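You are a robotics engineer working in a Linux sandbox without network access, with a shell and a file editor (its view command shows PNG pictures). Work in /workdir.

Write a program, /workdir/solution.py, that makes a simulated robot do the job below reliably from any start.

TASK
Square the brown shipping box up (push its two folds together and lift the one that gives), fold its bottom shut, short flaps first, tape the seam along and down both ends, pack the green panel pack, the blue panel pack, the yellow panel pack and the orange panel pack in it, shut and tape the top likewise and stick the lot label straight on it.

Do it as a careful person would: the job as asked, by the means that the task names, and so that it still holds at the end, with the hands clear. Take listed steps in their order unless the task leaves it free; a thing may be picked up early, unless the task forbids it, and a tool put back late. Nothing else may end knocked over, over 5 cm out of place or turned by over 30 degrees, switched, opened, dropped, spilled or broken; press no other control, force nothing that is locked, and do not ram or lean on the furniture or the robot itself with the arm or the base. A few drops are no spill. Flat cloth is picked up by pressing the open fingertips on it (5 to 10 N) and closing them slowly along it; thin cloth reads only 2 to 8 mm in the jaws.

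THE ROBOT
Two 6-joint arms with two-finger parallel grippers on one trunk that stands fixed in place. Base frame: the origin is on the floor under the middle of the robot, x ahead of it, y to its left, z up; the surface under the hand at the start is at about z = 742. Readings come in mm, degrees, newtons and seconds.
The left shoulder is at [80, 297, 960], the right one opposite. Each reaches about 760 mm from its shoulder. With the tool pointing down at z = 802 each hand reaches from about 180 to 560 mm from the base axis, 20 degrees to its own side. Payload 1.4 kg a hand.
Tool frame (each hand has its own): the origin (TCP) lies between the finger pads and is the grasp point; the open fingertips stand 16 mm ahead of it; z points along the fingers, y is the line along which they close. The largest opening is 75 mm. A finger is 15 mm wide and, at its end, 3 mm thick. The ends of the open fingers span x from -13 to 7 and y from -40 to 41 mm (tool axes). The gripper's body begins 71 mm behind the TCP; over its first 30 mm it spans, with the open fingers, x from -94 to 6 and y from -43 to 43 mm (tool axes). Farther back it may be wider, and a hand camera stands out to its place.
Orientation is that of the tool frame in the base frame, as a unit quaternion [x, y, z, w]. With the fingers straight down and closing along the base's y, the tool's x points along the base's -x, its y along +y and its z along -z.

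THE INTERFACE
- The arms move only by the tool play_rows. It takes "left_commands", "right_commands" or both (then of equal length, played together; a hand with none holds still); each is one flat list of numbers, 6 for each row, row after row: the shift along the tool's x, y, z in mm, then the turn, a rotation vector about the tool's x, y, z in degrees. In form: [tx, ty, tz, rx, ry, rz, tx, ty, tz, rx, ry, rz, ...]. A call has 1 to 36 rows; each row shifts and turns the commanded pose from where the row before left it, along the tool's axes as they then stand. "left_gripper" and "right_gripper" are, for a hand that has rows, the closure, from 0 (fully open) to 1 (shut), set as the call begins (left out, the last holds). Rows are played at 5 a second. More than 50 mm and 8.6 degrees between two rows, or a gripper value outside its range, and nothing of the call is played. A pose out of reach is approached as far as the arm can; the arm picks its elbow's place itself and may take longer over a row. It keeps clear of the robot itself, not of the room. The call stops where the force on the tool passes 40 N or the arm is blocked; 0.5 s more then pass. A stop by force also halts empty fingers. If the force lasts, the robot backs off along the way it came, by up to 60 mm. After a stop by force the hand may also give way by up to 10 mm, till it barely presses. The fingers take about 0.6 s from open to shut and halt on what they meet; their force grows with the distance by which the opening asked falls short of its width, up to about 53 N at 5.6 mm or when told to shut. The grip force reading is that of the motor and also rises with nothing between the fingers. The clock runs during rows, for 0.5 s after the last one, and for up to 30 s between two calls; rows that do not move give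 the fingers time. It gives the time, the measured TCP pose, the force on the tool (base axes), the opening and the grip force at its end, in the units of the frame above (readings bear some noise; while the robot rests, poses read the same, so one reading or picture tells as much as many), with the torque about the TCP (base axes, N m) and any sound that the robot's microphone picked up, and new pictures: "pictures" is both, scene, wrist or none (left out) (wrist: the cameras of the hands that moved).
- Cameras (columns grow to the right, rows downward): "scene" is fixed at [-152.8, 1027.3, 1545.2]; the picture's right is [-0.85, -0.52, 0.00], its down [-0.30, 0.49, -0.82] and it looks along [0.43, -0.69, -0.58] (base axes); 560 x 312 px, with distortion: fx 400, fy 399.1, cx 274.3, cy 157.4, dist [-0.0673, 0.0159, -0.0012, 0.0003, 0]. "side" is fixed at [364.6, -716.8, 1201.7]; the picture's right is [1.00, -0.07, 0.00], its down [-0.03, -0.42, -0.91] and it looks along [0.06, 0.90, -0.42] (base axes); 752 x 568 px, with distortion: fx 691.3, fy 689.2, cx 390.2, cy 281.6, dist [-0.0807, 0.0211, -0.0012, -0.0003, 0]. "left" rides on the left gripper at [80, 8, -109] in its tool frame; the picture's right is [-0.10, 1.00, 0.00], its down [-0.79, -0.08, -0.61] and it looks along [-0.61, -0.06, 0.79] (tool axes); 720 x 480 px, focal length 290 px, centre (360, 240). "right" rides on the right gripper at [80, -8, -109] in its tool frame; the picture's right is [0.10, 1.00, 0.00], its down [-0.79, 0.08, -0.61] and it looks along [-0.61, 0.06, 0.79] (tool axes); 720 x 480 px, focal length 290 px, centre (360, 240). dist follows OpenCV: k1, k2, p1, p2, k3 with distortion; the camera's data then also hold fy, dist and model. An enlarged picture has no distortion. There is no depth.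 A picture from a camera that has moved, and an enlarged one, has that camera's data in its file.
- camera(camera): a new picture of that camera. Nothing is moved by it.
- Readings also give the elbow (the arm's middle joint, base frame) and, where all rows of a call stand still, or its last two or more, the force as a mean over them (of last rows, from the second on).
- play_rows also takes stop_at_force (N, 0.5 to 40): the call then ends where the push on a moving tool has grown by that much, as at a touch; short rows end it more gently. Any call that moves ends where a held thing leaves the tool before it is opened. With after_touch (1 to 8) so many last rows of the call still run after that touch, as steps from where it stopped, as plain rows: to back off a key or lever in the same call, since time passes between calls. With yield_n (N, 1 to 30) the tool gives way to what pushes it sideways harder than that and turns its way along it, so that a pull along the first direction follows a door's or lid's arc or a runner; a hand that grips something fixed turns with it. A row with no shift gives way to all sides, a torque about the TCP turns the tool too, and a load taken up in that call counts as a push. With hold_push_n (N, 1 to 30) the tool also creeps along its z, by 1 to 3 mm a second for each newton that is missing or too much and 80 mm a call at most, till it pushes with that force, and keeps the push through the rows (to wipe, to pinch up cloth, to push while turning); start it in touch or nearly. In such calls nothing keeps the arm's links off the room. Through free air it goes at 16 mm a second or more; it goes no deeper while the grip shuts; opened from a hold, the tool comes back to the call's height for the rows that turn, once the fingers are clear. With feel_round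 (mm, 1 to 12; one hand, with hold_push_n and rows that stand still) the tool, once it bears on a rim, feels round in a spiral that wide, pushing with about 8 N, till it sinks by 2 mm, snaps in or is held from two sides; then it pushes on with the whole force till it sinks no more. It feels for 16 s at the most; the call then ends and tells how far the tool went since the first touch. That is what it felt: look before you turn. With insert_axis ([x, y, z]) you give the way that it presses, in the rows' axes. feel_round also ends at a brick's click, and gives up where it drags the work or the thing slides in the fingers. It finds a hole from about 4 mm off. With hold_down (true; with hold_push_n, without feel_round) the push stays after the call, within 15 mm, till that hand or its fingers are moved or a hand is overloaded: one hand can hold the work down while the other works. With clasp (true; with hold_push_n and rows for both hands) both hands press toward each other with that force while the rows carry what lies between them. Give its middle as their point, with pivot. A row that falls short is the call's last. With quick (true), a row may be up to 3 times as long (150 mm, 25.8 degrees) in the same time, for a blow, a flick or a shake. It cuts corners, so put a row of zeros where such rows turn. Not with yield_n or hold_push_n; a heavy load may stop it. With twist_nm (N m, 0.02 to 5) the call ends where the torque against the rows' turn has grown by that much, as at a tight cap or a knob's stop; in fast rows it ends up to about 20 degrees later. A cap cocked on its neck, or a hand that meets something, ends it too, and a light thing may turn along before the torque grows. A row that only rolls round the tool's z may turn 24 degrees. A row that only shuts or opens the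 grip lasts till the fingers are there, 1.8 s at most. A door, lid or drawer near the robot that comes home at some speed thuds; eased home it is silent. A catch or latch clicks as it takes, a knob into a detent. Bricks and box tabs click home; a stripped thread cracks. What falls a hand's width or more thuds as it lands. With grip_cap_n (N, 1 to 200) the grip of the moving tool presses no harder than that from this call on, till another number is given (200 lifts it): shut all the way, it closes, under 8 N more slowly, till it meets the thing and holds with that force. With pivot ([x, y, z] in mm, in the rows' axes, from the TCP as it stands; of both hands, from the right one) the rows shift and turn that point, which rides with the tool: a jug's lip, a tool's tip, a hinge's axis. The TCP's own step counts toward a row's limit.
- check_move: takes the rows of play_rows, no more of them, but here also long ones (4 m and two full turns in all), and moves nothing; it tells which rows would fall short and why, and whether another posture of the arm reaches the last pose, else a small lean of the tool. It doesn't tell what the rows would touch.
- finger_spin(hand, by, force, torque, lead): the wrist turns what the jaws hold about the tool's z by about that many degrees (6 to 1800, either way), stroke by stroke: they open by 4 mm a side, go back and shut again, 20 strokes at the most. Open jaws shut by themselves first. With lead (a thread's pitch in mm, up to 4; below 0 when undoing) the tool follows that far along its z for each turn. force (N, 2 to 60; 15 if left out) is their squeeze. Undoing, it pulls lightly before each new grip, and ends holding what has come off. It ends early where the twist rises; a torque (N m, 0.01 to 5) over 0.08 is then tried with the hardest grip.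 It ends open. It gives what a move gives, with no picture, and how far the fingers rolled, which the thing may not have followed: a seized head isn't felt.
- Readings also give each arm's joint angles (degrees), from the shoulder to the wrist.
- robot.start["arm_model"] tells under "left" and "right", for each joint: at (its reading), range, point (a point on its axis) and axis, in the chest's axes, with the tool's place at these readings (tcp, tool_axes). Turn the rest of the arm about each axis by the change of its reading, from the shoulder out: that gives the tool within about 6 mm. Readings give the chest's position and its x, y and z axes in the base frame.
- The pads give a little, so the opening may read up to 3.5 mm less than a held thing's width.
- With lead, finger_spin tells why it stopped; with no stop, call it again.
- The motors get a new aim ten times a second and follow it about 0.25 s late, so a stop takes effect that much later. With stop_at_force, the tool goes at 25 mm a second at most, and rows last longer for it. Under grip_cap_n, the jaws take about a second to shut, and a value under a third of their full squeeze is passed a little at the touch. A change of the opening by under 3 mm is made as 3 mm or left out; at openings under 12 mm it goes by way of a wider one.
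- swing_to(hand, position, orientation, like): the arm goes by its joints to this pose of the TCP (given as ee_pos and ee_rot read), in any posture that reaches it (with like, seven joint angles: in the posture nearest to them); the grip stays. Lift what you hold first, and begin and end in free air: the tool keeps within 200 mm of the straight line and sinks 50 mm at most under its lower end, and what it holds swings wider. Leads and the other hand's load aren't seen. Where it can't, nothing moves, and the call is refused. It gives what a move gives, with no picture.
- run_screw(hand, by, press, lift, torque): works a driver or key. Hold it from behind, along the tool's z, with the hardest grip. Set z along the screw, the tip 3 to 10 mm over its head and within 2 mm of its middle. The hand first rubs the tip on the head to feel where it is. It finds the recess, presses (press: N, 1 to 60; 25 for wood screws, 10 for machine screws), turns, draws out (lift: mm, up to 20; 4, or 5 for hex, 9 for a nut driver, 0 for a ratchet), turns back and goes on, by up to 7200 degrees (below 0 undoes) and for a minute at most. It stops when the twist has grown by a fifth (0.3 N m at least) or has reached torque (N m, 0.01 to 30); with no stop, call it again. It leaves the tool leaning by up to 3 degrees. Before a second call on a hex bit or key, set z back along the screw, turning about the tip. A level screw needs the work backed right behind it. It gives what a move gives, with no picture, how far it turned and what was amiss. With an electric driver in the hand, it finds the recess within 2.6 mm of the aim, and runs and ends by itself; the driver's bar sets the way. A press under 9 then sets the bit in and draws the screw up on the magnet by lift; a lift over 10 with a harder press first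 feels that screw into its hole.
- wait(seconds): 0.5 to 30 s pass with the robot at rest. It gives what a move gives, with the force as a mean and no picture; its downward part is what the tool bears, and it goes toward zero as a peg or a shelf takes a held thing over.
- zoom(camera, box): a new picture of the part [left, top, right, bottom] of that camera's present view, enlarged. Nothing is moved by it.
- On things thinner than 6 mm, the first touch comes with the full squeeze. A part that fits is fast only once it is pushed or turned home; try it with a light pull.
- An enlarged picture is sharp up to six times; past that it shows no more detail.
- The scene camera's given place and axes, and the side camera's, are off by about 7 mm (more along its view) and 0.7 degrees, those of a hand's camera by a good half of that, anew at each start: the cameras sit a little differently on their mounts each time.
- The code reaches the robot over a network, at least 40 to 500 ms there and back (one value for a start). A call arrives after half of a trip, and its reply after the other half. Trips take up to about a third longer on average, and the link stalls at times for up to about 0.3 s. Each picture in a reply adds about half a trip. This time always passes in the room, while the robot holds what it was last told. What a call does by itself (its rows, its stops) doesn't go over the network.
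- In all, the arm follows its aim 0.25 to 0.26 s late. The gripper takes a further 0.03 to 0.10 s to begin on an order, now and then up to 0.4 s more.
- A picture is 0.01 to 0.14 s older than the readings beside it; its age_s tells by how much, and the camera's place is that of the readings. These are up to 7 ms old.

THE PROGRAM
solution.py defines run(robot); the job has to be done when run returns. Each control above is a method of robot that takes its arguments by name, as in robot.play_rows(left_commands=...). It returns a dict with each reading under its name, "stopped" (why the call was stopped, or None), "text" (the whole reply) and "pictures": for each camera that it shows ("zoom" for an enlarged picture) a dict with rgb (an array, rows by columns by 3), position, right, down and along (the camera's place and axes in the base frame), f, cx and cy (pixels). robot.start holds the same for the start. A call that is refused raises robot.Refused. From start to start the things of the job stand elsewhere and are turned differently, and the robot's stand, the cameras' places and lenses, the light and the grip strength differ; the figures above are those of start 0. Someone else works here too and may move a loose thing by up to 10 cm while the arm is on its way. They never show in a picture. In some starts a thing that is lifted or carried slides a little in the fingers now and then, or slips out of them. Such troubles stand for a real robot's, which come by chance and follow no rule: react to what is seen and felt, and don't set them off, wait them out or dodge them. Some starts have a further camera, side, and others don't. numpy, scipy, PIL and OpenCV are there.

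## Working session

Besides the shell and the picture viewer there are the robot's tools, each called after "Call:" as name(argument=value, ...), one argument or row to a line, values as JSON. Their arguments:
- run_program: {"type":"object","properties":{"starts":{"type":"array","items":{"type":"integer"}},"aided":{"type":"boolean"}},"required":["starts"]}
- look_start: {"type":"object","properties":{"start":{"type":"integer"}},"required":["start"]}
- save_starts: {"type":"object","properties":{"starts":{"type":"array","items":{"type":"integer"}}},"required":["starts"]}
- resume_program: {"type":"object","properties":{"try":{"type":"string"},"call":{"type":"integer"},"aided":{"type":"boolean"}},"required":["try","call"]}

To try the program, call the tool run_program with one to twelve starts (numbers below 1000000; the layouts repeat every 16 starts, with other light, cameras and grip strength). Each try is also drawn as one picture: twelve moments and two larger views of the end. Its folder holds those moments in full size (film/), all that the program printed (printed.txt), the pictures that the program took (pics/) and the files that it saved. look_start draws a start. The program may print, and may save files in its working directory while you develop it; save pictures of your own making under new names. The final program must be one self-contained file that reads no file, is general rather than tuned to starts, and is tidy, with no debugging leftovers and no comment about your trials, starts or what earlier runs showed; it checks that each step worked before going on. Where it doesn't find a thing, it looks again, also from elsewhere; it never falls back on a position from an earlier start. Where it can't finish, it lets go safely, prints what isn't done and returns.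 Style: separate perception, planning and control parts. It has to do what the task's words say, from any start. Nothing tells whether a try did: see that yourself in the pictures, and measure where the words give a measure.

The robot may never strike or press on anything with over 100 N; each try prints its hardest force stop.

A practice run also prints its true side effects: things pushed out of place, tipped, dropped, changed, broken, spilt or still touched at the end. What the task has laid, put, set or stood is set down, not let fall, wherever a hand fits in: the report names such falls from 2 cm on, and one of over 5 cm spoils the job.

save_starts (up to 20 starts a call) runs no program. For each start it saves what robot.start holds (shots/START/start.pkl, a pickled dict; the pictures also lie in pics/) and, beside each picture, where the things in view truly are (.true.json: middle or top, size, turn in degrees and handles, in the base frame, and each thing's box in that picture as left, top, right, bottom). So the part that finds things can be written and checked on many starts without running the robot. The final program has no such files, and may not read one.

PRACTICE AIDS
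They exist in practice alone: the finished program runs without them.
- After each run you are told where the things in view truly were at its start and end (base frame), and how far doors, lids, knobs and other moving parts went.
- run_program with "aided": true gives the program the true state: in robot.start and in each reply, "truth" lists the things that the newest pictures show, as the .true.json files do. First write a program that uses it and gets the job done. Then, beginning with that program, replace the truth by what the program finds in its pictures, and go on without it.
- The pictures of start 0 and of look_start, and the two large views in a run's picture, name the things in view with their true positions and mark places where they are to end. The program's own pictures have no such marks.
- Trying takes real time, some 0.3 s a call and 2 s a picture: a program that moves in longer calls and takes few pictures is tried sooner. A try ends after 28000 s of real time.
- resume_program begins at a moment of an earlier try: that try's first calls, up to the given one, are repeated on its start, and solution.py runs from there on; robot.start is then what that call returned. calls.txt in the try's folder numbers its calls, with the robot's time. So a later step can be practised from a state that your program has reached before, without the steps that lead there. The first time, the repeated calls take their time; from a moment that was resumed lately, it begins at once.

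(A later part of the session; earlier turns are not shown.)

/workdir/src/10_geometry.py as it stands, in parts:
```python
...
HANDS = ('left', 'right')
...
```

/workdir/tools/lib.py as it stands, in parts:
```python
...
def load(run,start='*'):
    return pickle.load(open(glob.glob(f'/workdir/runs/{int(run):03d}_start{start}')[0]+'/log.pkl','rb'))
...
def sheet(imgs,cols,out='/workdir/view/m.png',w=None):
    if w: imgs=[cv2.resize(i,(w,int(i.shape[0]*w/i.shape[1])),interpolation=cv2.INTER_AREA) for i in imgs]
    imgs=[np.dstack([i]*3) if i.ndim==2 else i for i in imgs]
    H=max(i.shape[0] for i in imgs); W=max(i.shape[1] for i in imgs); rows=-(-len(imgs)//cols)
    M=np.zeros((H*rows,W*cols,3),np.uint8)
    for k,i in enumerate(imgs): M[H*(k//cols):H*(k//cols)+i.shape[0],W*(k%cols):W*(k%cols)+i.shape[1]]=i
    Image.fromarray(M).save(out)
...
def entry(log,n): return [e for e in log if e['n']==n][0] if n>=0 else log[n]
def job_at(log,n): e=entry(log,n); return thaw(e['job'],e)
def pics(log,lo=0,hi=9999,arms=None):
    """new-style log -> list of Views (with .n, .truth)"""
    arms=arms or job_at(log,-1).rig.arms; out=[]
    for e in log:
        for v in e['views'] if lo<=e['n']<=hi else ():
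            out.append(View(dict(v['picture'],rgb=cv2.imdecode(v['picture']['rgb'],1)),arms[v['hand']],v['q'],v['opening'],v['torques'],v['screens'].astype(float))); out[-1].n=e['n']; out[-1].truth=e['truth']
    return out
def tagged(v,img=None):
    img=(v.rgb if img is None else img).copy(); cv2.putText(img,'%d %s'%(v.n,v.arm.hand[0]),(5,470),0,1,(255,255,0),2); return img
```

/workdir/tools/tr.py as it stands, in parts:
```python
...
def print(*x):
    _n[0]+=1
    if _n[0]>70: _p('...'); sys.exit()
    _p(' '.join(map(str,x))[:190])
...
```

```bash
cd /workdir && cat src/40_calibration.py src/20_arm.py; ls runs | grep -E "start(10|26|42|58|74)$"
```

```text
# ======================================================================================
# Perception: calibrating the arms from their own pictures
# ======================================================================================

CALIBRATION_POSTURES = [[-24, 32, 86, 80, 64, 7], [18, 1, 120, 24, 81, -17], [-8, 27, 93, 83, 33, -80],
                        [-1, 23, 91, 74, 48, -100], [33, 2, 81, 84, 105, -105], [20, 4, 149, -50, 70, -72],
                        [48, -8, 136, 19, 137, 35], [-8, 4, 146, -31, 32, 90], [16, -2, 77, 51, 75, 94],
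                        [-13, 28, 103, 62, 34, 67]]
ERROR_SPREAD = np.r_[[.5] * 3, [3] * 3, 15, 8, 6, [4] * 3, [.3] * 3]
VIEW_SLACK = np.r_[[.6] * 3, [.1] * 3]
FINGERTIP_MARKS = np.array([[6.2, -39.2, 15.5], [6.2, 39.2, 15.5]])
TIP_SPREAD = .8


def find_features(view):
    grey = cv2.cvtColor(view.rgb, cv2.COLOR_RGB2GRAY)
    keys, codes = cv2.SIFT_create(1500, contrastThreshold=.015).detectAndCompute(grey, view.clear * 255)
    if codes is None:
        return np.zeros((0, 2)), np.zeros((0, 128), np.float32)
    return np.array([k.pt for k in keys]) - .25, np.sqrt(codes / codes.sum(1, keepdims=True))


def match_features(a, b, found_a, found_b, gate, ratio):
    """Index pairs of features that look alike and lie within `gate` radians of their epipolar planes."""
    normals = np.cross(b.pose.p - a.pose.p, a.rays(found_a[0]))
    normals /= np.linalg.norm(normals, axis=1, keepdims=True)
    likeness = found_a[1] @ found_b[1].T
    likeness[np.abs(normals @ b.rays(found_b[0]).T) > gate] = 0
    best = likeness.argmax(1)
    two = np.sqrt(np.maximum(2 - 2 * np.partition(likeness, -2, axis=1)[:, -2:], 0))
    first = np.nonzero((two[:, 1] < np.minimum(ratio * two[:, 0], .55)) & (likeness.argmax(0)[best] == np.arange(len(best))))[0]
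    second = best[first]
    if len(first) < 12:
        return []
    kept = cv2.findEssentialMat((found_a[0][first] - a.centre) / a.f, (found_b[0][second] - b.centre) / b.f,
                                np.eye(3), cv2.RANSAC, .999, 1.2 / a.f)[1]
    if kept is None or kept.sum() < 12:
        return []
    return list(zip(first[kept[:, 0] > 0], second[kept[:, 0] > 0]))


def build_tracks(views, found, gate, ratio):
    """Scene points, and their sightings as (view index, point index, pixel) arrays."""
    parent = {}

    def root(node):
        while parent.setdefault(node, node) != node:
            node = parent[node]
        return node

    for i, j in itertools.combinations(range(len(views)), 2):
        if min(len(found[i][0]), len(found[j][0])) > 12:
            for m, n in match_features(views[i], views[j], found[i], found[j], gate, ratio):
                parent[root((i, m))] = root((j, n))
    groups = {}
    for node in list(parent):
        groups.setdefault(root(node), []).append(node)
    points, sightings = [], []
    for group in groups.values():
        if len(group) < 3 or len({i for i, _ in group}) < .8 * len(group):
            continue
        rays = np.array([views[i].rays(found[i][0][m]) for i, m in group])
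        origins = np.array([views[i].pose.p for i, _ in group])
        across = np.eye(3) - rays[:, :, None] * rays[:, None, :]
        if np.linalg.eigvalsh(across.sum(0))[0] < .006 * len(group):
            continue
        point = np.linalg.solve(across.sum(0), np.einsum('nij,nj->i', across, origins))
        if ((point - origins) * rays).sum(1).min() > 80:
            sightings += [(i, len(points), *found[i][0][m]) for i, m in group]
            points.append(point)
    if len(points) < 40:
        raise Failure('the hand cameras see too little to calibrate the arms')
    sightings = np.array(sightings)
    return np.array(points), sightings[:, 0].astype(int), sightings[:, 1].astype(int), sightings[:, 2:]


def find_fingertips(views):
    """Pixels of the two open fingertips: they alone stay dark in all of one camera's views."""
    bright = np.percentile([v.rgb[150:280, 240:480].max(2) for v in views], 85, axis=0).astype(np.float32)
    bright = cv2.resize(bright, None, fx=4, fy=4)
    dark = bright < (np.percentile(bright, 4) + np.median(bright)) / 2
    labels = cv2.connectedComponents(cv2.morphologyEx(dark.astype(np.uint8), cv2.MORPH_OPEN, np.ones((5, 5))))[1]
    tips = []
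    for foot in np.split(labels[-1], 2):
        if not foot.any():
            return None
        rows, columns = np.nonzero(labels == np.bincount(foot[foot > 0]).argmax())
        top = rows < rows.min() + 12
        if np.ptp(columns[rows < rows.min() + 40]) > 80:
            return None
        tips.append([240 + (columns[top].mean() + .5) / 4 - .5, 150 + rows.min() / 4 - .5])
    return np.array(tips)


def error_sensitivity(arm, q, camera=True):
    """How the camera (or the tool) shifts and turns with each of the arm's errors."""
    tool, points, directions = arm.chain(q + arm.bend(q))
    at = (tool @ arm.mount()).p if camera else tool.p
    J = np.zeros((6, 15))
    J[:3, :6], J[3:, :6] = np.radians(np.cross(directions, at - points)).T, directions.T
    J[:3, 6:9] = np.eye(3)
    if camera:
        J[:3, 9:12] = J[3:, 12:15] = tool.R
    return J


def arm_evidence(arm, view, tips):
    """Weighted residuals and Jacobian of what is known about one arm's errors apart from the scene."""
    residuals, rows = [arm.errors / ERROR_SPREAD], [np.diag(1 / ERROR_SPREAD)]
    usual = Pose((380, 150 * arm.side, 800), DOWN)
    q = arm.inverse(usual)[0]
    residuals.append(((arm.correction(q) @ usual).p - usual.p) / 5)
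    rows.append(error_sensitivity(arm, q, camera=False)[:3] / 5)
    if tips is not None:
        mount = arm.mount()
        for mark, pixel in zip(FINGERTIP_MARKS, tips):
            x, y, z = mount.inv() @ mark
            slope = view.f / z * np.array([[1, 0, -x / z], [0, 1, -y / z]]) @ mount.R.T
            residuals.append((view.centre + view.f * vec(x, y) / z - pixel) / TIP_SPREAD)
            rows.append(np.hstack([np.zeros((2, 9)), -slope, np.radians(slope @ skew(mark - mount.p))]) / TIP_SPREAD)
    return np.concatenate(residuals), np.vstack(rows)


def adjust_bundle(arms, views, tips, tracks, scales):
    """Fits the arms' errors and the scene points to the sightings; returns the points and pixel errors."""
    points, view_of, point_of, pixels = tracks
    size, slack = 30 + 6 * len(views), np.zeros((len(views), 6))
    for scale in scales:
        link = np.zeros((6 * len(views), size))
        for i, view in enumerate(views):
            view.place()
            view.pose = Pose(view.pose.p + slack[i, :3], from_rotvec(slack[i, 3:]) @ view.pose.R)
            start = 15 * HANDS.index(view.arm.hand)
            link[6 * i:6 * i + 6, start:start + 15] = error_sensitivity(view.arm, view.q)
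        link[:, 30:] = np.eye(6 * len(views))
        R = np.array([v.pose.R for v in views])[view_of]
        d = points[point_of] - np.array([v.pose.p for v in views])[view_of]
        local = np.einsum('nji,nj->ni', R, d)
        depth = np.maximum(local[:, 2:], 20)
        miss = views[0].centre + views[0].f * local[:, :2] / depth - pixels
        error = np.linalg.norm(miss, axis=1)
        weight = 2 / np.sqrt(1 + (error / scale) ** 2)
        by_point = np.concatenate([np.tile(np.eye(2), (len(d), 1, 1)), -(local[:, :2] / depth)[:, :, None]], 2)
        by_point = (views[0].f * weight / depth[:, 0])[:, None, None] * by_point @ R.transpose(0, 2, 1)
        by_view = np.concatenate([-by_point, np.radians(by_point @ skew(d))], 2)
        miss = (miss * weight[:, None])[:, :, None]
        Hp, gp = np.tile(1e-4 * np.eye(3), (len(points), 1, 1)), np.zeros((len(points), 3, 1))
        Hv, gv = np.zeros((len(views), 6, 6)), np.zeros((len(views), 6, 1))
        mixed = np.zeros((len(points), len(views), 6, 3))
        for total, index, left, right in ((Hp, point_of, by_point, by_point), (gp, point_of, by_point, miss),
                                          (Hv, view_of, by_view, by_view), (gv, view_of, by_view, miss),
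                                          (mixed, (point_of, view_of), by_view, by_point)):
            np.add.at(total, index, left.transpose(0, 2, 1) @ right)
        mixed = mixed.reshape(len(points), -1, 3)
        Hp_inverse = np.linalg.inv(Hp)
        reduced = mixed @ Hp_inverse
        H = -np.tensordot(reduced, mixed, ([0, 2], [0, 2]))
        for i in range(len(views)):
            H[6 * i:6 * i + 6, 6 * i:6 * i + 6] += Hv[i]
        H, g = link.T @ H @ link, link.T @ (gv.ravel() - (reduced @ gp).sum(0).ravel())
        firmness = np.tile(VIEW_SLACK ** -2, len(views))
        H[30:, 30:] += np.diag(firmness)
        g[30:] += firmness * slack.ravel()
        for k, hand in enumerate(HANDS):
            residual, J = arm_evidence(arms[hand], views[0], tips[hand])
            H[15 * k:15 * k + 15, 15 * k:15 * k + 15] += J.T @ J
            g[15 * k:15 * k + 15] += J.T @ residual
        step = -np.linalg.solve(H, g)
        points = points - (Hp_inverse @ (gp + mixed.transpose(0, 2, 1) @ (link @ step)[:, None]))[:, :, 0]
        for k, hand in enumerate(HANDS):
            arms[hand].errors += step[15 * k:15 * k + 15]
        slack += step[30:].reshape(-1, 6)
    return points, error


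def calibrate_arms(arms, views):
    """Finds both arms' errors from pictures of the still scene; returns its points and whether the fit is sound."""
    found = [find_features(v) for v in views]
    for arm in arms.values():
        arm.grey = np.mean([v.rgb[400:450, 200:500].mean((0, 1)) for v in views if v.arm is arm], 0)
    tips = {h: find_fingertips([v for v in views if v.arm.hand == h]) for h in HANDS}
    adjust_bundle(arms, views, tips, build_tracks(views, found, .25, .75), (30, 20, 10, 5, 3, 2, 1.5, 1, 1))
    tracks = build_tracks(views, found, .012, .85)
    points, error = adjust_bundle(arms, views, tips, tracks, (3, 2, 1, .7, .5, .5, .5, .5))
    good = error < 1.5
    per_view = np.bincount(tracks[1], good, len(views))
    for view in views:
        view.place()
    sound = all(sum(n > 25 for n, v in zip(per_view, views) if v.arm.hand == h) >= 7 for h in HANDS)
    return points[np.bincount(tracks[2], good) >= 3], sound


# ======================================================================================
# Arm kinematics
# ======================================================================================

JOINT_RANGE = np.array([[-148, 173], [-88, 118], [2, 166], [-88, 88], [2, 178], [-118, 118]], float)
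JOINT_FLEX = vec(0, .05, .03, .4, .6, .2)       # degrees per N m
JOINT_GIVE = vec(.716, .716, .716, 5.73, 5.73, 5.73)       # degrees per N m by which a motor trails its command
JOINT_PLAY = vec(0, 0, 0, .1, .1, .06)          # degrees, taken up by gravity
UPPER_ARM, FOREARM, WRIST_LINK, HAND_LENGTH, HAND_OFFSET = 264.0, np.hypot(60, 245), 74.1, 166.25, 44.0
WIDEST = 75.0
CAMERA_MOUNT = {
    'left': Pose((81.2, 9.15, -110.05), axes((-.6092, -.059, .7908), (-.0967, .9953, 0))),
    'right': Pose((80.1, -7.85, -109.2), axes((-.6091, .0602, .7908), (.098, .9952, 0)))}


def outward(hand, point):
    """The level direction from a hand's shoulder to a point."""
    return unit((point - vec(60, 300 * SIDE[hand], 0)) * (1, 1, 0))


class Arm:
    """One arm: its nominal kinematics, and how far the real one departs from its readings."""

    def __init__(self, hand):
        self.hand, s = hand, SIDE[hand]
        self.side = s
        self.points = np.array([[60, 300 * s, 919.1], [80, 300 * s, 960], [80, 300 * s, 1224], [20, 300 * s, 1469],
                                [-19.5, 300 * s, 1543.1], [20, 264.8 * s, 1543.1]])
        self.axes = np.array([[0, 0, -s], [0, 1, 0], [0, 1, 0], [0, 1, 0], [-s, 0, 0], [0, 1, 0]], float)
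        self.zero_tool = Pose((64, 133.8 * s, 1543.1), axes((0, -s, 0), EX))
        self.errors = np.zeros(15)      # joint offsets (6), base shift (3), camera shift (3), camera turn (3)
        self.grey = vec(55, 55, 55)     # how its camera shows its own grey gripper

    def chain(self, q):
        """Nominal tool pose, and a point on and the direction of each joint's axis."""
        R, t, points, directions = np.eye(3), np.zeros(3), [], []
        for point, axis, angle in zip(self.points, self.axes, q):
            points.append(R @ point + t)
            directions.append(R @ axis)
            R = R @ from_rotvec(axis * angle)
            t = points[-1] - R @ point
        return Pose(t, R) @ self.zero_tool, np.array(points), np.array(directions)

    def forward(self, q):
        return self.chain(q)[0]

    def command(self, q):
        """The pose to ask for so as to get these angles, as far as the joints go."""
        return self.forward(np.clip(q, *JOINT_RANGE.T))

    def inverse(self, pose):
        """Nominal joint angles (elbow up) and the arm's spare length; below 0 is out of reach."""
        s = self.side
        wrist = pose.p - HAND_OFFSET * pose.R[:, 0] - HAND_LENGTH * pose.R[:, 2] - vec(60, 300 * s, 960)
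        azimuth = heading(wrist)
        x, _, z = (turn(EZ, -azimuth) @ pose.R).T
        pitch = np.degrees(np.arctan2(z[0], z[2]))
        pitch += 360 * (pitch < -70)
        out = np.hypot(wrist[0], wrist[1]) - 20 - WRIST_LINK * sind(pitch)
        up = wrist[2] - WRIST_LINK * cosd(pitch)
        span = np.hypot(out, up)
        bend = np.arccos(np.clip((span ** 2 - UPPER_ARM ** 2 - FOREARM ** 2) / (2 * UPPER_ARM * FOREARM), -1, 1))
        shoulder = np.degrees(np.arctan2(out, up) - np.arctan2(FOREARM * np.sin(bend), UPPER_ARM + FOREARM * np.cos(bend)))
        elbow = np.degrees(bend + np.arctan2(60, 245))
        x0 = vec(cosd(pitch), 0, -sind(pitch))
        q = vec(-s * azimuth, shoulder, elbow, pitch - shoulder - elbow, np.degrees(np.arccos(np.clip(-s * z[1], -1, 1))),
                -s * np.degrees(np.arctan2(np.cross(x0, x) @ z, x0 @ x)))
        return q, UPPER_ARM + FOREARM - span

    def bend(self, q):
        """True minus read joint angles: offsets, and flex and play under the arm's own weight."""
        tool, points, directions = self.chain(q)
        wrist = tool @ (-HAND_OFFSET, 0, -HAND_LENGTH)
        centres = np.array([points[0], (points[1] + points[2]) / 2, (points[2] + points[3]) / 2, (points[3] + wrist) / 2,
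                            wrist, tool @ (-36, 0, -91)])
        weights = vec(0, 12.2, 8.3, 4.5, 3.4, 4.9)
        lever = np.cumsum((weights[:, None] * centres)[::-1], 0)[::-1] - np.cumsum(weights[::-1])[::-1, None] * points
        torque = (lever[:, 0] * directions[:, 1] - lever[:, 1] * directions[:, 0]) / 1000
        return self.errors[:6] + JOINT_FLEX * torque + JOINT_PLAY * np.tanh(torque / .03)

    def torques(self, q, forces):
        """Joint torques from outside forces, each given as (point in the tool frame, force)."""
        tool, points, directions = self.chain(q)
        return sum(((np.cross(tool @ at - points, force) * directions).sum(1) / 1000 for at, force in forces), np.zeros(6))

    def correction(self, q, torques=0):
        """The motion that takes anything read on the hand at these angles to its true place."""
        return self.forward(q + self.bend(q) + JOINT_FLEX * torques).moved(self.errors[6:9]) @ self.forward(q).inv()

    def mount(self):
        nominal = CAMERA_MOUNT[self.hand]
        return Pose(nominal.p + self.errors[9:12], from_rotvec(self.errors[12:15]) @ nominal.R)

    def angles_for(self, pose, forces=()):
        """The angles to ask for so that the tool truly has this pose under these forces, and their margin to the limits."""
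        true, spare = self.inverse(pose.moved(-self.errors[6:9]))
        q = true - self.bend(true)
        if forces:
            q = q - (JOINT_FLEX + JOINT_GIVE) * self.torques(true, forces)
        return q, min((q - JOINT_RANGE[:, 0]).min(), (JOINT_RANGE[:, 1] - q).min(), spare / 2)

    def pose_at(self, q, forces=()):
        """Where the tool truly comes to rest when these angles are asked for."""
        true = q
        for _ in range(3):
            true = q + self.bend(true) + (JOINT_FLEX + JOINT_GIVE) * self.torques(true, forces)
        return self.forward(true).moved(self.errors[6:9])


061_start26
068_start42
070_start58
```

```bash
cd /workdir && cat > /tmp/a.py <<'E'
exec(open('tools/lib.py').read())
log=load(75,90)
vs=pics(log,226,276)
ims=[]
for v in vs:
    j=job_at(log,v.n+1) if 'job' in entry(log,v.n+1) else None
    ims.append(tagged(v))
print([v.n for v in vs])
keep=[v for v in vs if v.n in (264,268,274,263,267,273)]
ims=[tagged(v) for v in keep]
sheet(ims,2,w=640)
for n in (30,130):
    a=job_at(log,n).rig.arms
    for h in HANDS: print(n,h,a[h].errors)
E
python3 /tmp/a.py
```

```text
[228, 228, 232, 232, 237, 237, 241, 241, 246, 246, 250, 250, 255, 255, 259, 259, 264, 264, 268, 268, 274, 274]
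30 left [ 0.1  0.2  0.4  5.8  0.8  0.6 24.2 -3.5 -1.5  1.3 -2.2 -1.4 -0.2  0.  -0.1]
30 right [-0.   0.2  0.5 -0.4 -1.   3.9  2.  -8.2  4.5 -2.3  0.8  0.2 -0.3  0.1  0.2]
130 left [ 0.   0.1  0.5  5.9  0.9  0.6 25.1 -4.8 -1.3  0.9 -2.1 -1.5 -0.2  0.1 -0.1]
130 right [-0.   0.1  0.4 -0.3 -1.   3.9  1.8 -7.4  3.5 -2.4  0.8  0.5 -0.3  0.1  0.2]
```

View /workdir/view/m.png

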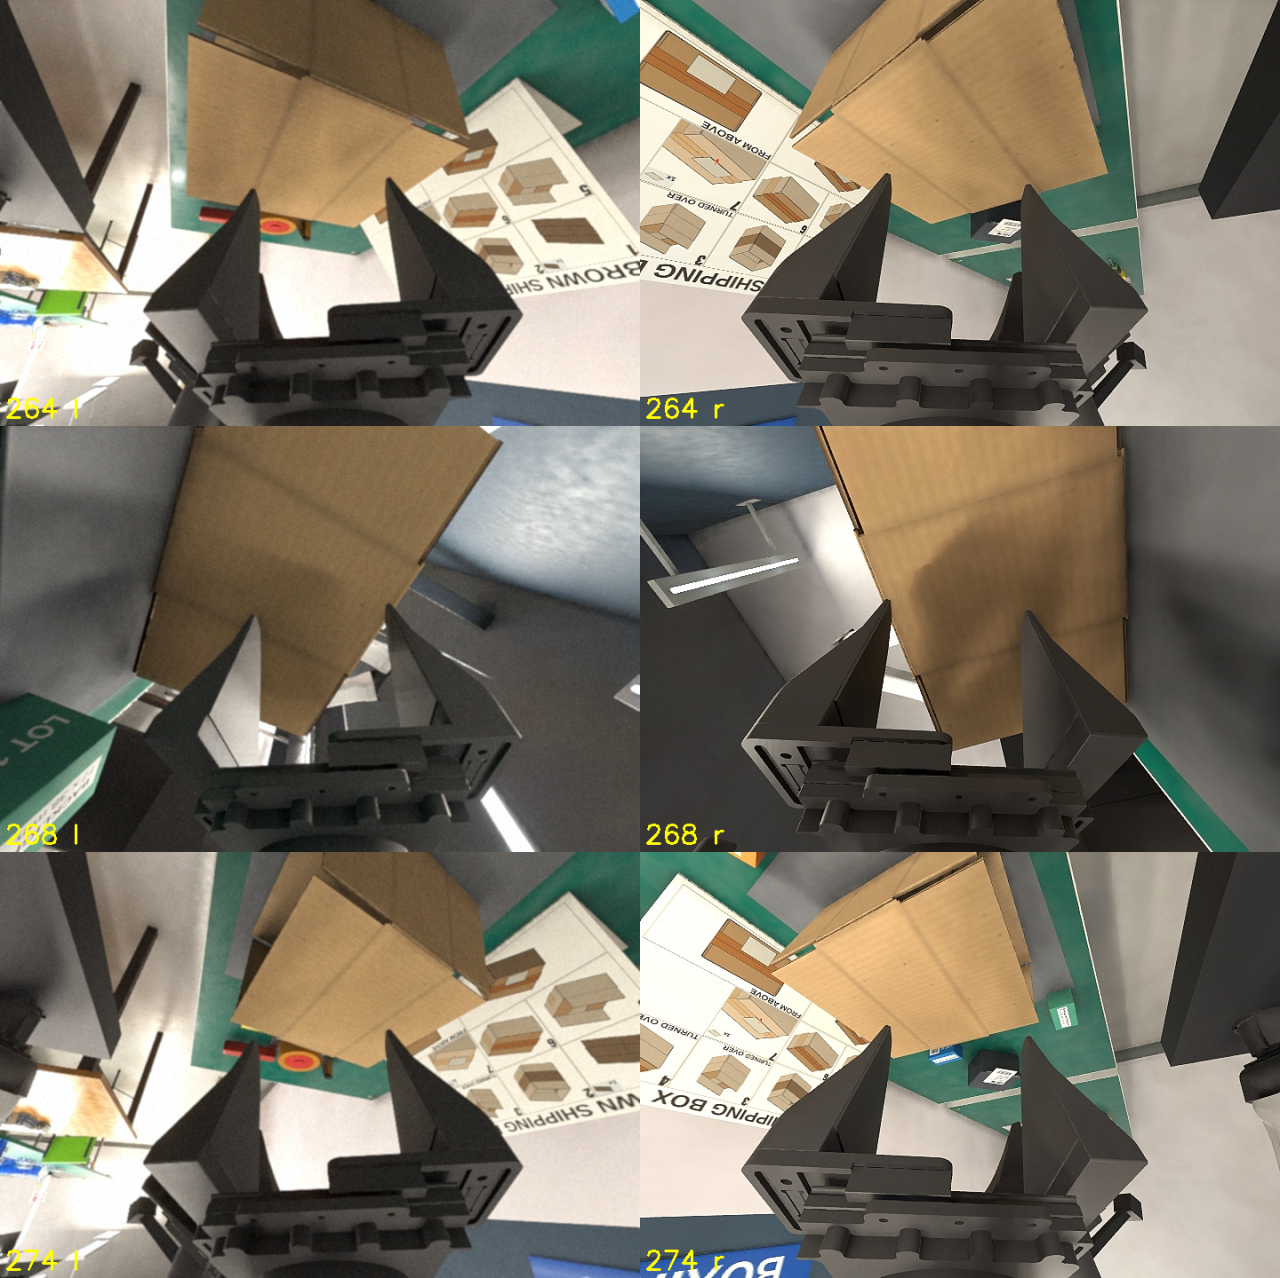

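```bash
cd /workdir && cat src/30_view.py src/25_things.py
```

```text
# ======================================================================================
# Perception: pictures
# ======================================================================================


class View:
    """A hand camera's picture, placed where that camera truly was; `screens` are spheres that may hide the scene."""

    def __init__(self, picture, arm, q, opening, torques, screens):
        self.rgb, self.arm, self.q, self.opening, self.torques = picture['rgb'], arm, q, opening, torques
        self.f, self.centre = picture['f'], vec(picture['cx'], picture['cy']) - .5
        self.read = Pose(picture['position'], axes(picture['along'], picture['right']))
        self.screens, self.outlines = screens, {}
        self.place()

    def place(self):
        """Applies the arm's present calibration."""
        self.tool = self.arm.correction(self.q, self.torques) @ self.read @ CAMERA_MOUNT[self.arm.hand].inv()
        self.pose = self.tool @ self.arm.mount()

    def project(self, points):
        """Pixels and depths of points."""
        d = (np.asarray(points, float) - self.pose.p) @ self.pose.R
        return self.centre + self.f * d[..., :2] / np.maximum(d[..., 2:], 1), d[..., 2]

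    def rays(self, pixels):
        xy = (np.asarray(pixels, float) - self.centre) / self.f
        d = np.concatenate([xy, np.ones_like(xy[..., :1])], -1) @ self.pose.R.T
        return d / np.linalg.norm(d, axis=-1, keepdims=True)

    def sample(self, image, points):
        """An image's values at the places where these points show; 0 outside the picture."""
        pixels, depths = self.project(points)
        return map_coordinates(image, np.moveaxis(pixels, -1, 0)[::-1], np.float32, order=1) * (depths > 20)

    @cached_property
    def clear(self):
        """Mask of the pixels that the robot itself does not cover."""
        mask = np.ones(self.rgb.shape[:2], np.uint8)
        finger = np.array([(11, -2, 19), (11, 7, 19), (-14, -2, 19), (-14, 7, 19),
                           (-94, -2, -66), (9, -2, -66), (9, 26, -66), (-94, 26, -66)]) + EY * self.opening / 2
        for part in (finger, finger * (1, -1, 1), cuboid((106, 104, 65), (-43, 0, -92.5))):
            pixels = self.project(self.tool @ part)[0]
            cv2.fillConvexPoly(mask, cv2.convexHull(np.clip(pixels, -9000, 9000).astype(np.int32)), 0)
        offsets = self.screens[:, :3] - self.pose.p
        tangents = np.sqrt(np.maximum((offsets ** 2).sum(1) - (self.screens[:, 3] + 8) ** 2, 0))
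        pixels = np.dstack(np.meshgrid(np.arange(3, mask.shape[1], 6), np.arange(3, mask.shape[0], 6)))
        return mask * cv2.resize((self.rays(pixels) @ offsets.T < tangents).all(2).astype(np.uint8), mask.shape[::-1])

    @cached_property
    def tints(self):
        """Logarithms of red over green, of green over blue, and of green over the gripper's grey."""
        light = np.log(cv2.GaussianBlur(self.rgb, (3, 3), .6) / self.arm.grey + .07).astype(np.float32)
        return light[..., 0] - light[..., 1], light[..., 1] - light[..., 2], light[..., 1]

    @cached_property
    def masks(self):
        """The pixels of each colour."""
        a, b, light = self.tints
        table = (a < -.22) & (b > -.02) & (b < .4)
        neutral = (np.abs(a) < .14) & (np.abs(b) < .15)
        masks = {'table': table, 'grey': neutral & (light < 1.05), 'white': neutral & (light >= 1.05),
                 'green': table & (light > np.median(light[table]) + .17) if table.any() else table,
                 'card': (a > .07) & (a < .34) & (b > .17) & (b < .56), 'red': (a > .27) & (b < np.minimum(a - .18, .4)),
                 'orange': (a > .28) & (a < .85) & (b >= .5), 'yellow': (a > -.2) & (a <= .28) & (b >= .56),
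                 'blue': (a < -.3) & (b < -.17), 'dark': (light < -.9) | neutral & (light < 0)}
        masks = {name: mask.astype(np.uint8) for name, mask in masks.items()}
        masks['card'] = cv2.morphologyEx(masks['card'], cv2.MORPH_CLOSE, np.ones((3, 3)))
        labels = cv2.morphologyEx(masks['white'], cv2.MORPH_CLOSE, np.ones((3, 3)))
        cv2.drawContours(masks['white'], cv2.findContours(labels, cv2.RETR_EXTERNAL, cv2.CHAIN_APPROX_NONE)[0], -1, 1, -1)
        return {name: cv2.medianBlur(mask, 3) for name, mask in masks.items()}

    def known(self, colour):
        """Mask of the pixels that tell whether a thing of this colour is there, and not behind another."""
        hiding = ('red', 'orange', 'yellow', 'blue') if colour == 'card' else ('card',) if colour in PACK_COLOURS else ()
        hidden = sum((self.masks[name] for name in hiding), np.zeros_like(self.clear))
        return self.clear * (cv2.dilate(cv2.erode(hidden, np.ones((3, 3))), np.ones((7, 7))) == 0)

    def outline(self, colour):
        """Each pixel's distance outside this colour's outline, and the mask of the pixels that count."""
        if colour not in self.outlines:
            mask, known = self.masks[colour], self.known(colour)
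            outside, inside = (np.minimum(cv2.distanceTransform(1 - side * known, cv2.DIST_L2, 5), 500) for side in (mask, 1 - mask))
            distance = cv2.GaussianBlur(outside - inside + mask - np.float32(.5), (3, 3), .8)
            self.outlines[colour] = distance, cv2.erode(known, np.ones((7, 7)), borderValue=0)
        return self.outlines[colour]


# ======================================================================================
# The things of the job
# ======================================================================================

# The flat or lying box has its frame on the mat under the middle of the lower long wall, the standing box in the
# middle of its upper rim; x runs along the long walls to the robot's right.
HALF_LENGTH, HALF_WIDTH, WALL, FLAP, BOARD = 113.0, 78.0, 101.0, 76.0, 3.5
LONG_WALL, SHORT_WALL, HALF_SLEEVE = 220.0, 150.0, WALL / 2 + FLAP
SHORT_HINGE, LONG_HINGE = 111.5, 76.5
UPRIGHT_RIM, UPTURNED_RIM = MAT_Z + WALL + 1, MAT_Z + WALL + FLAP
PACK_COLOURS = ('green', 'blue', 'yellow', 'orange')
MOVABLE = ('tape gun', *PACK_COLOURS)
PACK_SIZES = ((82, 46, 40), (82, 40, 46), (46, 40, 82))      # as it lies, fallen on its side, standing on end
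LABEL_SIZE, LABEL_Z = (60, 90, 0), 815.0      # the label's y runs from its free end into the feeder
LABEL_PINCH = vec(0, -35, 0)
GUN_Z = 769.0       # the gun's frame lies in the middle of its handle, with x toward its nose
GUN_HUB, GUN_ROLLER = vec(130, 27, 0), vec(231, -32, 0)
CARD_LEAN, CARD_WIDTH, CARD_HEIGHT = 31.0, 440.0, 330.0


def title(name):
    return name + ' panel pack' * (name in PACK_COLOURS)


def cuboid(size, centre=(0, 0, 0)):
    return np.array(list(itertools.product((-.5, .5), repeat=3))) * size + centre


def disc(radius, centre):
    return np.array([radius * level(a) for a in range(0, 360, 20)]) + centre


class Block:
    """A box-shaped obstacle."""

    def __init__(self, pose, size, centre=(0, 0, 0)):
        self.pose, self.half = pose @ Pose(centre), np.asarray(size, float) / 2

    def corners(self):
        return self.pose @ cuboid(2 * self.half)


class Shape:
    """How a thing looks: `layers(*joints)` gives its convex parts, as arrays of corners, for each colour."""

    def __init__(self, layers, joints=(), spreads=()):
        self.layers = layers if callable(layers) else partial(dict, layers)
        self.joints, self.spreads = np.array(joints, float), np.array(spreads, float)


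def sleeve_layers(angle):
    wall = cuboid((LONG_WALL + BOARD * sind(angle), 2 * HALF_SLEEVE, BOARD), (0, 0, BOARD / 2))
    return {'card': [np.vstack([wall, wall + SHORT_WALL * vec(cosd(angle), 0, sind(angle)) + EZ * BOARD])]}


def box_layers(depth, shear, *flaps):
    """The standing box with this shear and these angles of its left, right, near and far flaps."""
    parts = [cuboid((LONG_WALL + BOARD, SHORT_WALL + 2 * BOARD, depth), (0, 0, -depth / 2))]
    for inward, angle in zip((EX, -EX, EY, -EY), flaps):
        width, hinge = (SHORT_WALL, -inward * LONG_WALL / 2 - EZ * 4) if inward[0] else (LONG_WALL, -inward * LONG_HINGE)
        frame = Pose(hinge, axes(EZ * cosd(angle) + inward * sind(angle), np.cross(EZ, inward)))
        parts.append(frame @ cuboid((width - 6, BOARD, FLAP), (0, 0, FLAP / 2)))
    return {'card': [part + np.outer(part[:, 1], (sind(shear), cosd(shear) - 1, 0)) for part in parts]}


class Thing:
    """A loose thing: how it looks and lies, its bulk as blocks and as spheres in its own frame, and where it is."""

    def __init__(self, name, shape, z, yaws, bulk, spheres=None, weight=0, centre=(0, 0, 0), variants=()):
        self.name, self.shape, self.z, self.yaws, self.bulk = name, shape, z, yaws, bulk
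        self.spheres, self.weight, self.centre, self.variants = spheres, weight, centre, variants
        self.pose, self.source, self.joints = None, None, shape.joints

    def blocks(self, pose=None):
        return [Block(pose or self.pose, size, centre) for size, centre in self.bulk]


def placed_spheres(pose, spheres):
    return np.column_stack([pose @ spheres[:, :3], spheres[:, 3]])


def sleeve(angle=2.0, spread=40):
    """The box lying on a long wall, its end walls raised by this angle."""
    lean, height = SHORT_WALL * cosd(angle), SHORT_WALL * sind(angle) + 2 * BOARD
    bulk = [((LONG_WALL + abs(lean) + 2 * BOARD, 2 * HALF_SLEEVE, height), (lean / 2, 0, height / 2))]
    return Thing('box', Shape(sleeve_layers, [angle], [spread]), MAT_Z, range(-135, -44, 5), bulk,
                 variants=[partial(sleeve, other) for other in (2, 30, 60, 90) if spread])


def standing_box(rim, short=0, long=0, spread=25):
    """The box standing with its upper rim at this height and its upper flaps folded in by these angles."""
    depth, above = rim - MAT_Z, FLAP * cosd(min(short, long)) + 1
    shape = Shape(partial(box_layers, depth), [0, short, short, long, long], [3] + [spread] * 4)
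    bulk = [((2 * HALF_LENGTH, 2 * HALF_WIDTH, depth + above), (0, 0, (above - depth) / 2))]
    return Thing('box', shape, rim, range(-160, 20, 6), bulk,
                 variants=[partial(standing_box, rim, *flaps) for flaps in ((0, 0), (70, 48), (90, 90))])


def pack(colour, size=PACK_SIZES[0]):
    """A pack about the middle of its top; the green one stands out from the table by that face alone."""
    length, width, height = size
    layers = {colour: [cuboid((length, width, 0)) if colour == 'green' else cuboid(size, (0, 0, -height / 2))]}
    if size == PACK_SIZES[0]:
        layers['white'] = [cuboid((73, 19, 0))]
    centres = np.vstack([cuboid(vec(*size) - 22), cuboid((0, width - 22, height - 22))[:4]]) - EZ * height / 2
    return Thing(colour, Shape(layers), TABLE_Z + height, range(0, 180, 10), [(size, (0, 0, -height / 2))],
                 np.column_stack([centres, [14] * 12]), .8, (0, 0, -height / 2),
                 [partial(pack, colour, other) for other in PACK_SIZES if other != size])


def tape_gun():
    handle = np.vstack([cuboid((126, 21, 22)), cuboid((119, 14, 30))]) + EX * 5.5
    bulk = [((130, 24, 44), (5, 0, -7)), ((40, 56, 30), (55, 4, -14)), ((108, 108, 58), GUN_HUB), ((62, 70, 56), (214, -10, -1))]
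    spheres = ([(x, 0, 0, 18) for x in (-45, -20, 5, 30, 55)] + [(x, y, z, 16) for x, y in ((200, -10), (232, -28)) for z in (-16, 0, 16)]
               + [(*(GUN_HUB + 30 * level(a) + EZ * z), 24) for a in range(0, 360, 60) for z in (-8, 8)])
    return Thing('tape gun', Shape({'red': [handle, disc(36, GUN_HUB + EZ * 24)]}), GUN_Z, range(0, 360, 6), bulk,
                 np.array(spheres, float), 4.4, (102, 15, -2))


def lot_label():
    """The label, with the feeder that it lies on as part of its bulk."""
    return Thing('lot label', Shape({'white': [cuboid(LABEL_SIZE)]}), LABEL_Z, range(-180, 0, 10),
                 [((122, 120, 75), (0, 38, -38)), ((60, 90, 2), (0, 0, 0))],
                 np.array([(x, y, -4, 17) for x in (-15, 15) for y in (-28, 0, 28)], float))
```

```bash
cd /workdir && cat > tools/rolls.py <<'E'
exec(open('/workdir/tools/lib.py').read())
for d in sorted(glob.glob('/workdir/runs/*_start*')):
    r,s=os.path.basename(d).split('_start')
    if int(r)<int(sys.argv[1]) or not os.path.exists(d+'/log.pkl'): continue
    log=pickle.load(open(d+'/log.pkl','rb'))
    for i,e in enumerate(log):
        w=e.get('where',[])
        if w[-3:]==['stand_up','move_box','perform']:
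            def said(rng,key):
                for k in rng:
                    for t in log[k]['say'][::-1] if 0<=k<len(log) else ():
                        if t.startswith(key): return t[len(key):].split('doubt')[0]
            print(r,s,'L%d'%(int(s)%16),e['n'],'|',said(range(i,0,-1),'see box'),'|',said(range(i,0,-1),'conf'),'|',said(range(i,i+60),'see box'))
E
python3 tools/rolls.py 66 | sed 's/  */ /g; s/share//g' | cut -c1-200
```

```text
067 33 L1 160 | [427.7 63. 741.7] -86.7 [86.]  0.98 | [425.1 63. 743.8] -90.7 [84.5]  0.72 | [433.4 26.8 741.7] -84.3 [86.5]  0.91 
067 33 L1 170 | [433.4 26.8 741.7] -84.3 [86.5]  0.91 | [432.6 22.4 744.6] -80.5 [89.3]  0.69 | [409. 0.4 917.5] -88.7 [ 1.5 -3.4 -0.6 0.4 -1.8]  0.96 
067 33 L1 171 | [433.4 26.8 741.7] -84.3 [86.5]  0.91 | [432.6 22.4 744.6] -80.5 [89.3]  0.69 | [409. 0.4 917.5] -88.7 [ 1.5 -3.4 -0.6 0.4 -1.8]  0.96 
067 34 L2 176 | [444.2 -8. 740.9] -100.3 [86.5]  0.77 | [441.4 -4.7 742.8] -97.3 [86.]  0.57 | [448.1 -35.7 740.7] -93.9 [86.6]  0.84 
067 34 L2 203 | [448.1 -35.7 740.7] -93.9 [86.6]  0.84 | [451.1 -28.8 742.5] -97.4 [84.6]  0.58 | [388.4 -60.4 918.1] -98.6 [ 1.4 -5.1 -2.1 4.7 -2.5]  0.94 
067 34 L2 204 | [448.1 -35.7 740.7] -93.9 [86.6]  0.84 | [451.1 -28.8 742.5] -97.4 [84.6]  0.58 | [388.4 -60.4 918.1] -98.6 [ 1.4 -5.1 -2.1 4.7 -2.5]  0.94 
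067 36 L4 90 | [440.8 -36.9 739.6] -101.5 [85.7]  0.78 | [439.3 -37.7 742.4] -100.7 [86.8]  0.58 | [447.4 -38.4 739.7] -94.2 [86.1]  0.82 
067 36 L4 100 | [447.4 -38.4 739.7] -94.2 [86.1]  0.82 | [446.7 -36.8 742.7] -95.4 [86.1]  0.65 | [452. -35.4 738.8] -92.5 [86.]  0.92 
067 36 L4 110 | [452. -35.4 738.8] -92.5 [86.]  0.92 | [448.6 -34.8 742.7] -93.5 [85.8]  0.64 | [454.1 -34.7 738.8] -92.6 [85.6]  0.92 
067 37 L5 107 | [481.1 10.3 741. ] -90.1 [86.3]  0.99 | [486. 7.9 742.7] -93.3 [89.3]  0.68 | [410.5 -19. 917.6] -92.6 [ 0.7 -3.8 -4.1 0. -1.6]  0.96 
067 37 L5 108 | [481.1 10.3 741. ] -90.1 [86.3]  0.99 | [486. 7.9 742.7] -93.3 [89.3]  0.68 | [410.5 -19. 917.6] -92.6 [ 0.7 -3.8 -4.1 0. -1.6]  0.96 
067 38 L6 97 | [401.2 11.8 740.7] -91.3 [86.4]  0.93 | [399.5 12.1 742.7] -94.8 [84.4]  0.79 | [407.8 -20.3 916.8] -93.3 [-0.6 -2.3 -3.1 6.9 -2.8]  1.0 
067 40 L8 88 | [433.6 -37.7 741.5] -100.2 [86.3]  0.89 | [434.3 -36.4 744.7] -101.4 [90.5]  0.7 | [378.3 -40.3 917.2] -93.8 [ 2.2 -3. -1.7 5. -1.4]  0.95 
067 40 L8 89 | [433.6 -37.7 741.5] -100.2 [86.3]  0.89 | [434.3 -36.4 744.7] -101.4 [90.5]  0.7 | [378.3 -40.3 917.2] -93.8 [ 2.2 -3. -1.7 5. -1.4]  0.95 
068 43 L11 132 | [457.6 13.9 743. ] -89.3 [86.5]  0.94 | [455.1 22. 743.2] -89.1 [83.5]  0.66 | [413.9 -18. 919.5] -93.7 [ 0.2 -2.6 -1.9 5.2 -3.3]  0.93 
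068 43 L11 133 | [457.6 13.9 743. ] -89.3 [86.5]  0.94 | [455.1 22. 743.2] -89.1 [83.5]  0.66 | [413.9 -18. 919.5] -93.7 [ 0.2 -2.6 -1.9 5.2 -3.3]  0.93 
068 44 L12 141 | [455.8 24.4 740.5] -91.2 [86.6]  0.89 | [458.7 25.6 743.5] -94.4 [87.3]  0.79 | [409.5 1.4 917.6] -90.5 [-0.3 -2.9 -2.2 6.4 -2.5]  0.95 
068 44 L12 142 | [455.8 24.4 740.5] -91.2 [86.6]  0.89 | [458.7 25.6 743.5] -94.4 [87.3]  0.79 | [409.5 1.4 917.6] -90.5 [-0.3 -2.9 -2.2 6.4 -2.5]  0.95 
068 46 L14 91 | [436.4 -15.1 741.6] -89.4 [86.5]  0.87 | [435.5 -16.8 743.9] -86.4 [89.8]  0.75 | [409.5 -3.7 918. ] -87.8 [ 0.1 -3.3 -3. 1.6 -2.8]  0.95 
070 57 L9 150 | [417.5 42. 741.5] -85.5 [87.2]  0.98 | [413.2 44.3 744.3] -86.7 [83.9]  0.67 | [411.8 2.1 917.3] -91.7 [-0.6 -2.1 -3.8 0.1 -1.4]  0.95 
070 58 L10 179 | [449.6 31.9 741.8] -85.3 [88.]  0.85 | [450.2 26.1 743.8] -79.4 [90.5]  0.69 | [414. -0.6 918.1] -86.3 [ 3. -2.3 -2. 4.6 -3.4]  0.94 
070 59 L11 112 | [455.7 -1.3 742. ] -86.1 [88.4]  0.96 | [449. 2.2 742.9] -88.1 [86.8]  0.61 | [410.8 -17.5 918.1] -94.1 [ 0.2 -2.8 -2.4 5.7 -3.9]  0.97 
070 59 L11 113 | [455.7 -1.3 742. ] -86.1 [88.4]  0.96 | [449. 2.2 742.9] -88.1 [86.8]  0.61 | [410.8 -17.5 918.1] -94.1 [ 0.2 -2.8 -2.4 5.7 -3.9]  0.97 
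070 62 L14 104 | [434.9 -27.8 741.1] -87.4 [88.3]  0.9 | [434.7 -28. 743.4] -83.6 [88.9]  0.65 | [410.6 -3.2 917.7] -89.4 [ 0.1 -3. -2.6 7.4 -2.9]  0.99 
072 64 L0 141 | [432. 7.6 740.9] -90.4 [87.1]  0.92 | [436.5 8.6 745.2] -89.8 [81.5]  0.68 | [419.4 17.2 917.6] -87.5 [-1. -2. -2.9 2.1 -2.3]  0.94 
072 71 L7 207 | [436.3 -95.3 741. ] -100.0 [87.8]  0.87 | [434.9 -94.8 743.8] -101.9 [86.9]  0.59 | [ 432.6 -107.4 741.4] -103.9 [87.3]  0.85 
072 71 L7 216 | [ 432.6 -107.4 741.4] -103.9 [87.3]  0.85 | [ 436.7 -109.8 744.4] -102.9 [91.7]  0.79 | [379.8 18.8 917.5] -86.2 [-0.4 -2.2 -3.6 -1.7 -0.9]  0.94 
072 71 L7 217 | [ 432.6 -107.4 741.4] -103.9 [87.3]  0.85 | [ 436.7 -109.8 744.4] -102.9 [91.7]  0.79 | [379.8 18.8 917.5] -86.2 [-0.4 -2.2 -3.6 -1.7 -0.9]  0.94 
072 75 L11 131 | [453.9 30.1 741.5] -88.1 [88.3]  0.95 | [466.4 35.5 742.2] -91.5 [86.8]  0.58 | [412.5 -17.1 918.2] -93.1 [ 1. -2.6 -3.2 4.4 -3.8]  0.99 
072 75 L11 132 | [453.9 30.1 741.5] -88.1 [88.3]  0.95 | [466.4 35.5 742.2] -91.5 [86.8]  0.58 | [412.5 -17.1 918.2] -93.1 [ 1. -2.6 -3.2 4.4 -3.8]  0.99 
072 78 L14 118 | [444.2 -31.8 741.2] -92.9 [88.4]  0.92 | [446.2 -30.1 744.4] -93.1 [83.7]  0.59 | [424.1 -22.5 917.2] -91.9 [-0.1 -3.2 -4.2 5.5 -3. ]  0.98 
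073 67 L3 99 | [410.9 -79. 739.7] -101.0 [87.1]  0.86 | [409.3 -79.3 742.7] -99.2 [87.4]  0.66 | [409.7 -82.3 740.1] -101.4 [87.3]  0.86 
073 67 L3 108 | [409.7 -82.3 740.1] -101.4 [87.3]  0.86 | [413. -81.5 742.8] -99.0 [84.3]  0.68 | [389.5 -54.9 917. ] -97.3 [ 1. -2. -3. 3.3 -2.1]  0.97 
073 67 L3 109 | [409.7 -82.3 740.1] -101.4 [87.3]  0.86 | [413. -81.5 742.8] -99.0 [84.3]  0.68 | [389.5 -54.9 917. ] -97.3 [ 1. -2. -3. 3.3 -2.1]  0.97 
073 69 L5 111 | [481.1 8.6 740.5] -89.0 [87.3]  0.99 | [483.9 6. 743.7] -91.8 [88.9]  0.58 | [407.3 -19.1 918. ] -94.4 [-1. -2.6 -3.5 -0.6 -1.7]  0.96 
073 69 L5 112 | [481.1 8.6 740.5] -89.0 [87.3]  0.99 | [483.9 6. 743.7] -91.8 [88.9]  0.58 | [407.3 -19.1 918. ] -94.4 [-1. -2.6 -3.5 -0.6 -1.7]  0.96 
073 72 L8 108 | [434.1 -39.7 741.4] -97.4 [87.9]  0.88 | [439.2 -47.3 741.5] -96.5 [90.3]  0.54 | [395.2 -22.8 917.5] -91.6 [ 0.8 -3.9 -1.5 -0.1 -1.1]  0.94 
073 79 L15 116 | [455. 15.6 741.5] -92.3 [88.8]  0.9 | [456.3 22.4 742. ] -91.6 [86.2]  0.56 | [409.1 -18.9 918.4] -90.8 [ 2.1 -1.5 -2.1 0. -1.6]  0.97 
073 80 L0 98 | [437.3 41.4 738.9] -87.7 [87.4]  0.97 | [439.2 40.5 743. ] -88.5 [82.4]  0.81 | [406.5 18.5 916.1] -88.1 [-1.2 -1.8 -1.9 0. -1.4]  0.98 
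073 94 L14 116 | [448.9 -51. 741.8] -97.4 [88.3]  0.8 | [454.7 -52.2 744.1] -96.8 [84.3]  0.66 | [410.7 -21.7 917.5] -92.0 [ 0.3 -3. -3.9 0.2 -2.5]  0.98 
073 94 L14 117 | [448.9 -51. 741.8] -97.4 [88.3]  0.8 | [454.7 -52.2 744.1] -96.8 [84.3]  0.66 | [410.7 -21.7 917.5] -92.0 [ 0.3 -3. -3.9 0.2 -2.5]  0.98 
075 81 L1 133 | [429.5 39.5 740.7] -86.5 [88.4]  0.98 | [433. 38.4 744.6] -87.1 [89.8]  1.0 | [406.5 -17.7 917.1] -94.0 [ 0.1 -2.2 -2.5 -0.1 -2.2]  0.96 
075 82 L2 188 | [418. -63.4 741.4] -101.4 [87.1]  0.89 | [422.3 -68.2 742. ] -99.1 [89.4]  0.78 | [378.2 -41.1 918. ] -95.6 [ 1.6 -4.2 -1.4 0. -2.3]  0.96 
075 82 L2 189 | [418. -63.4 741.4] -101.4 [87.1]  0.89 | [422.3 -68.2 742. ] -99.1 [89.4]  0.78 | [378.2 -41.1 918. ] -95.6 [ 1.6 -4.2 -1.4 0. -2.3]  0.96 
075 86 L6 126 | [401.5 -2.7 740.5] -87.8 [87.5]  0.93 | [399.5 -2.9 742.9] -91.5 [85.7]  0.92 | [401. 1.4 740.8] -88.2 [87.2]  0.93 
075 86 L6 135 | [401. 1.4 740.8] -88.2 [87.2]  0.93 | [401.5 1.7 743.2] -92.8 [86.5]  0.88 | [390.3 -37.5 917.5] -98.5 [-0.9 -1.6 -3.9 2.7 -3. ]  0.99 
075 89 L9 193 | [411.7 28.9 740.6] -88.7 [87.]  0.98 | [415.6 27.6 744.3] -88.3 [84.8]  0.89 | [410.4 2.2 917.2] -90.1 [ 0.2 -2.3 -1.6 -0.1 -1.3]  0.95 
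075 90 L10 270 | [451.1 33.6 742.1] -85.5 [87.1]  0.84 | [459.4 42.1 741.9] -87.2 [82.8]  0.7 | [457.5 -29.1 918.2] -4.7 [-1.7 80. 83.4 76.2 53.7]  0.69 
075 90 L10 271 | [451.1 33.6 742.1] -85.5 [87.1]  0.84 | [459.4 42.1 741.9] -87.2 [82.8]  0.7 | [457.5 -29.1 918.2] -4.7 [-1.7 80. 83.4 76.2 53.7]  0.69 
075 92 L12 108 | [451.4 -4.6 740.6] -88.5 [87.5]  0.93 | [454.8 -3.3 744.2] -89.0 [82.3]  0.86 | [394.4 -19.9 916.7] -93.2 [-0.6 -4.4 -2.3 5.3 -2. ]  0.95 
075 93 L13 127 | [408.4 -49.3 739.4] -93.9 [87.8]  0.96 | [412.4 -50.3 742.9] -93.7 [86.8]  1.0 | [392.7 -22.2 916.8] -91.7 [ 1.4 -2. -2.1 0. -2.1]  0.97 
```

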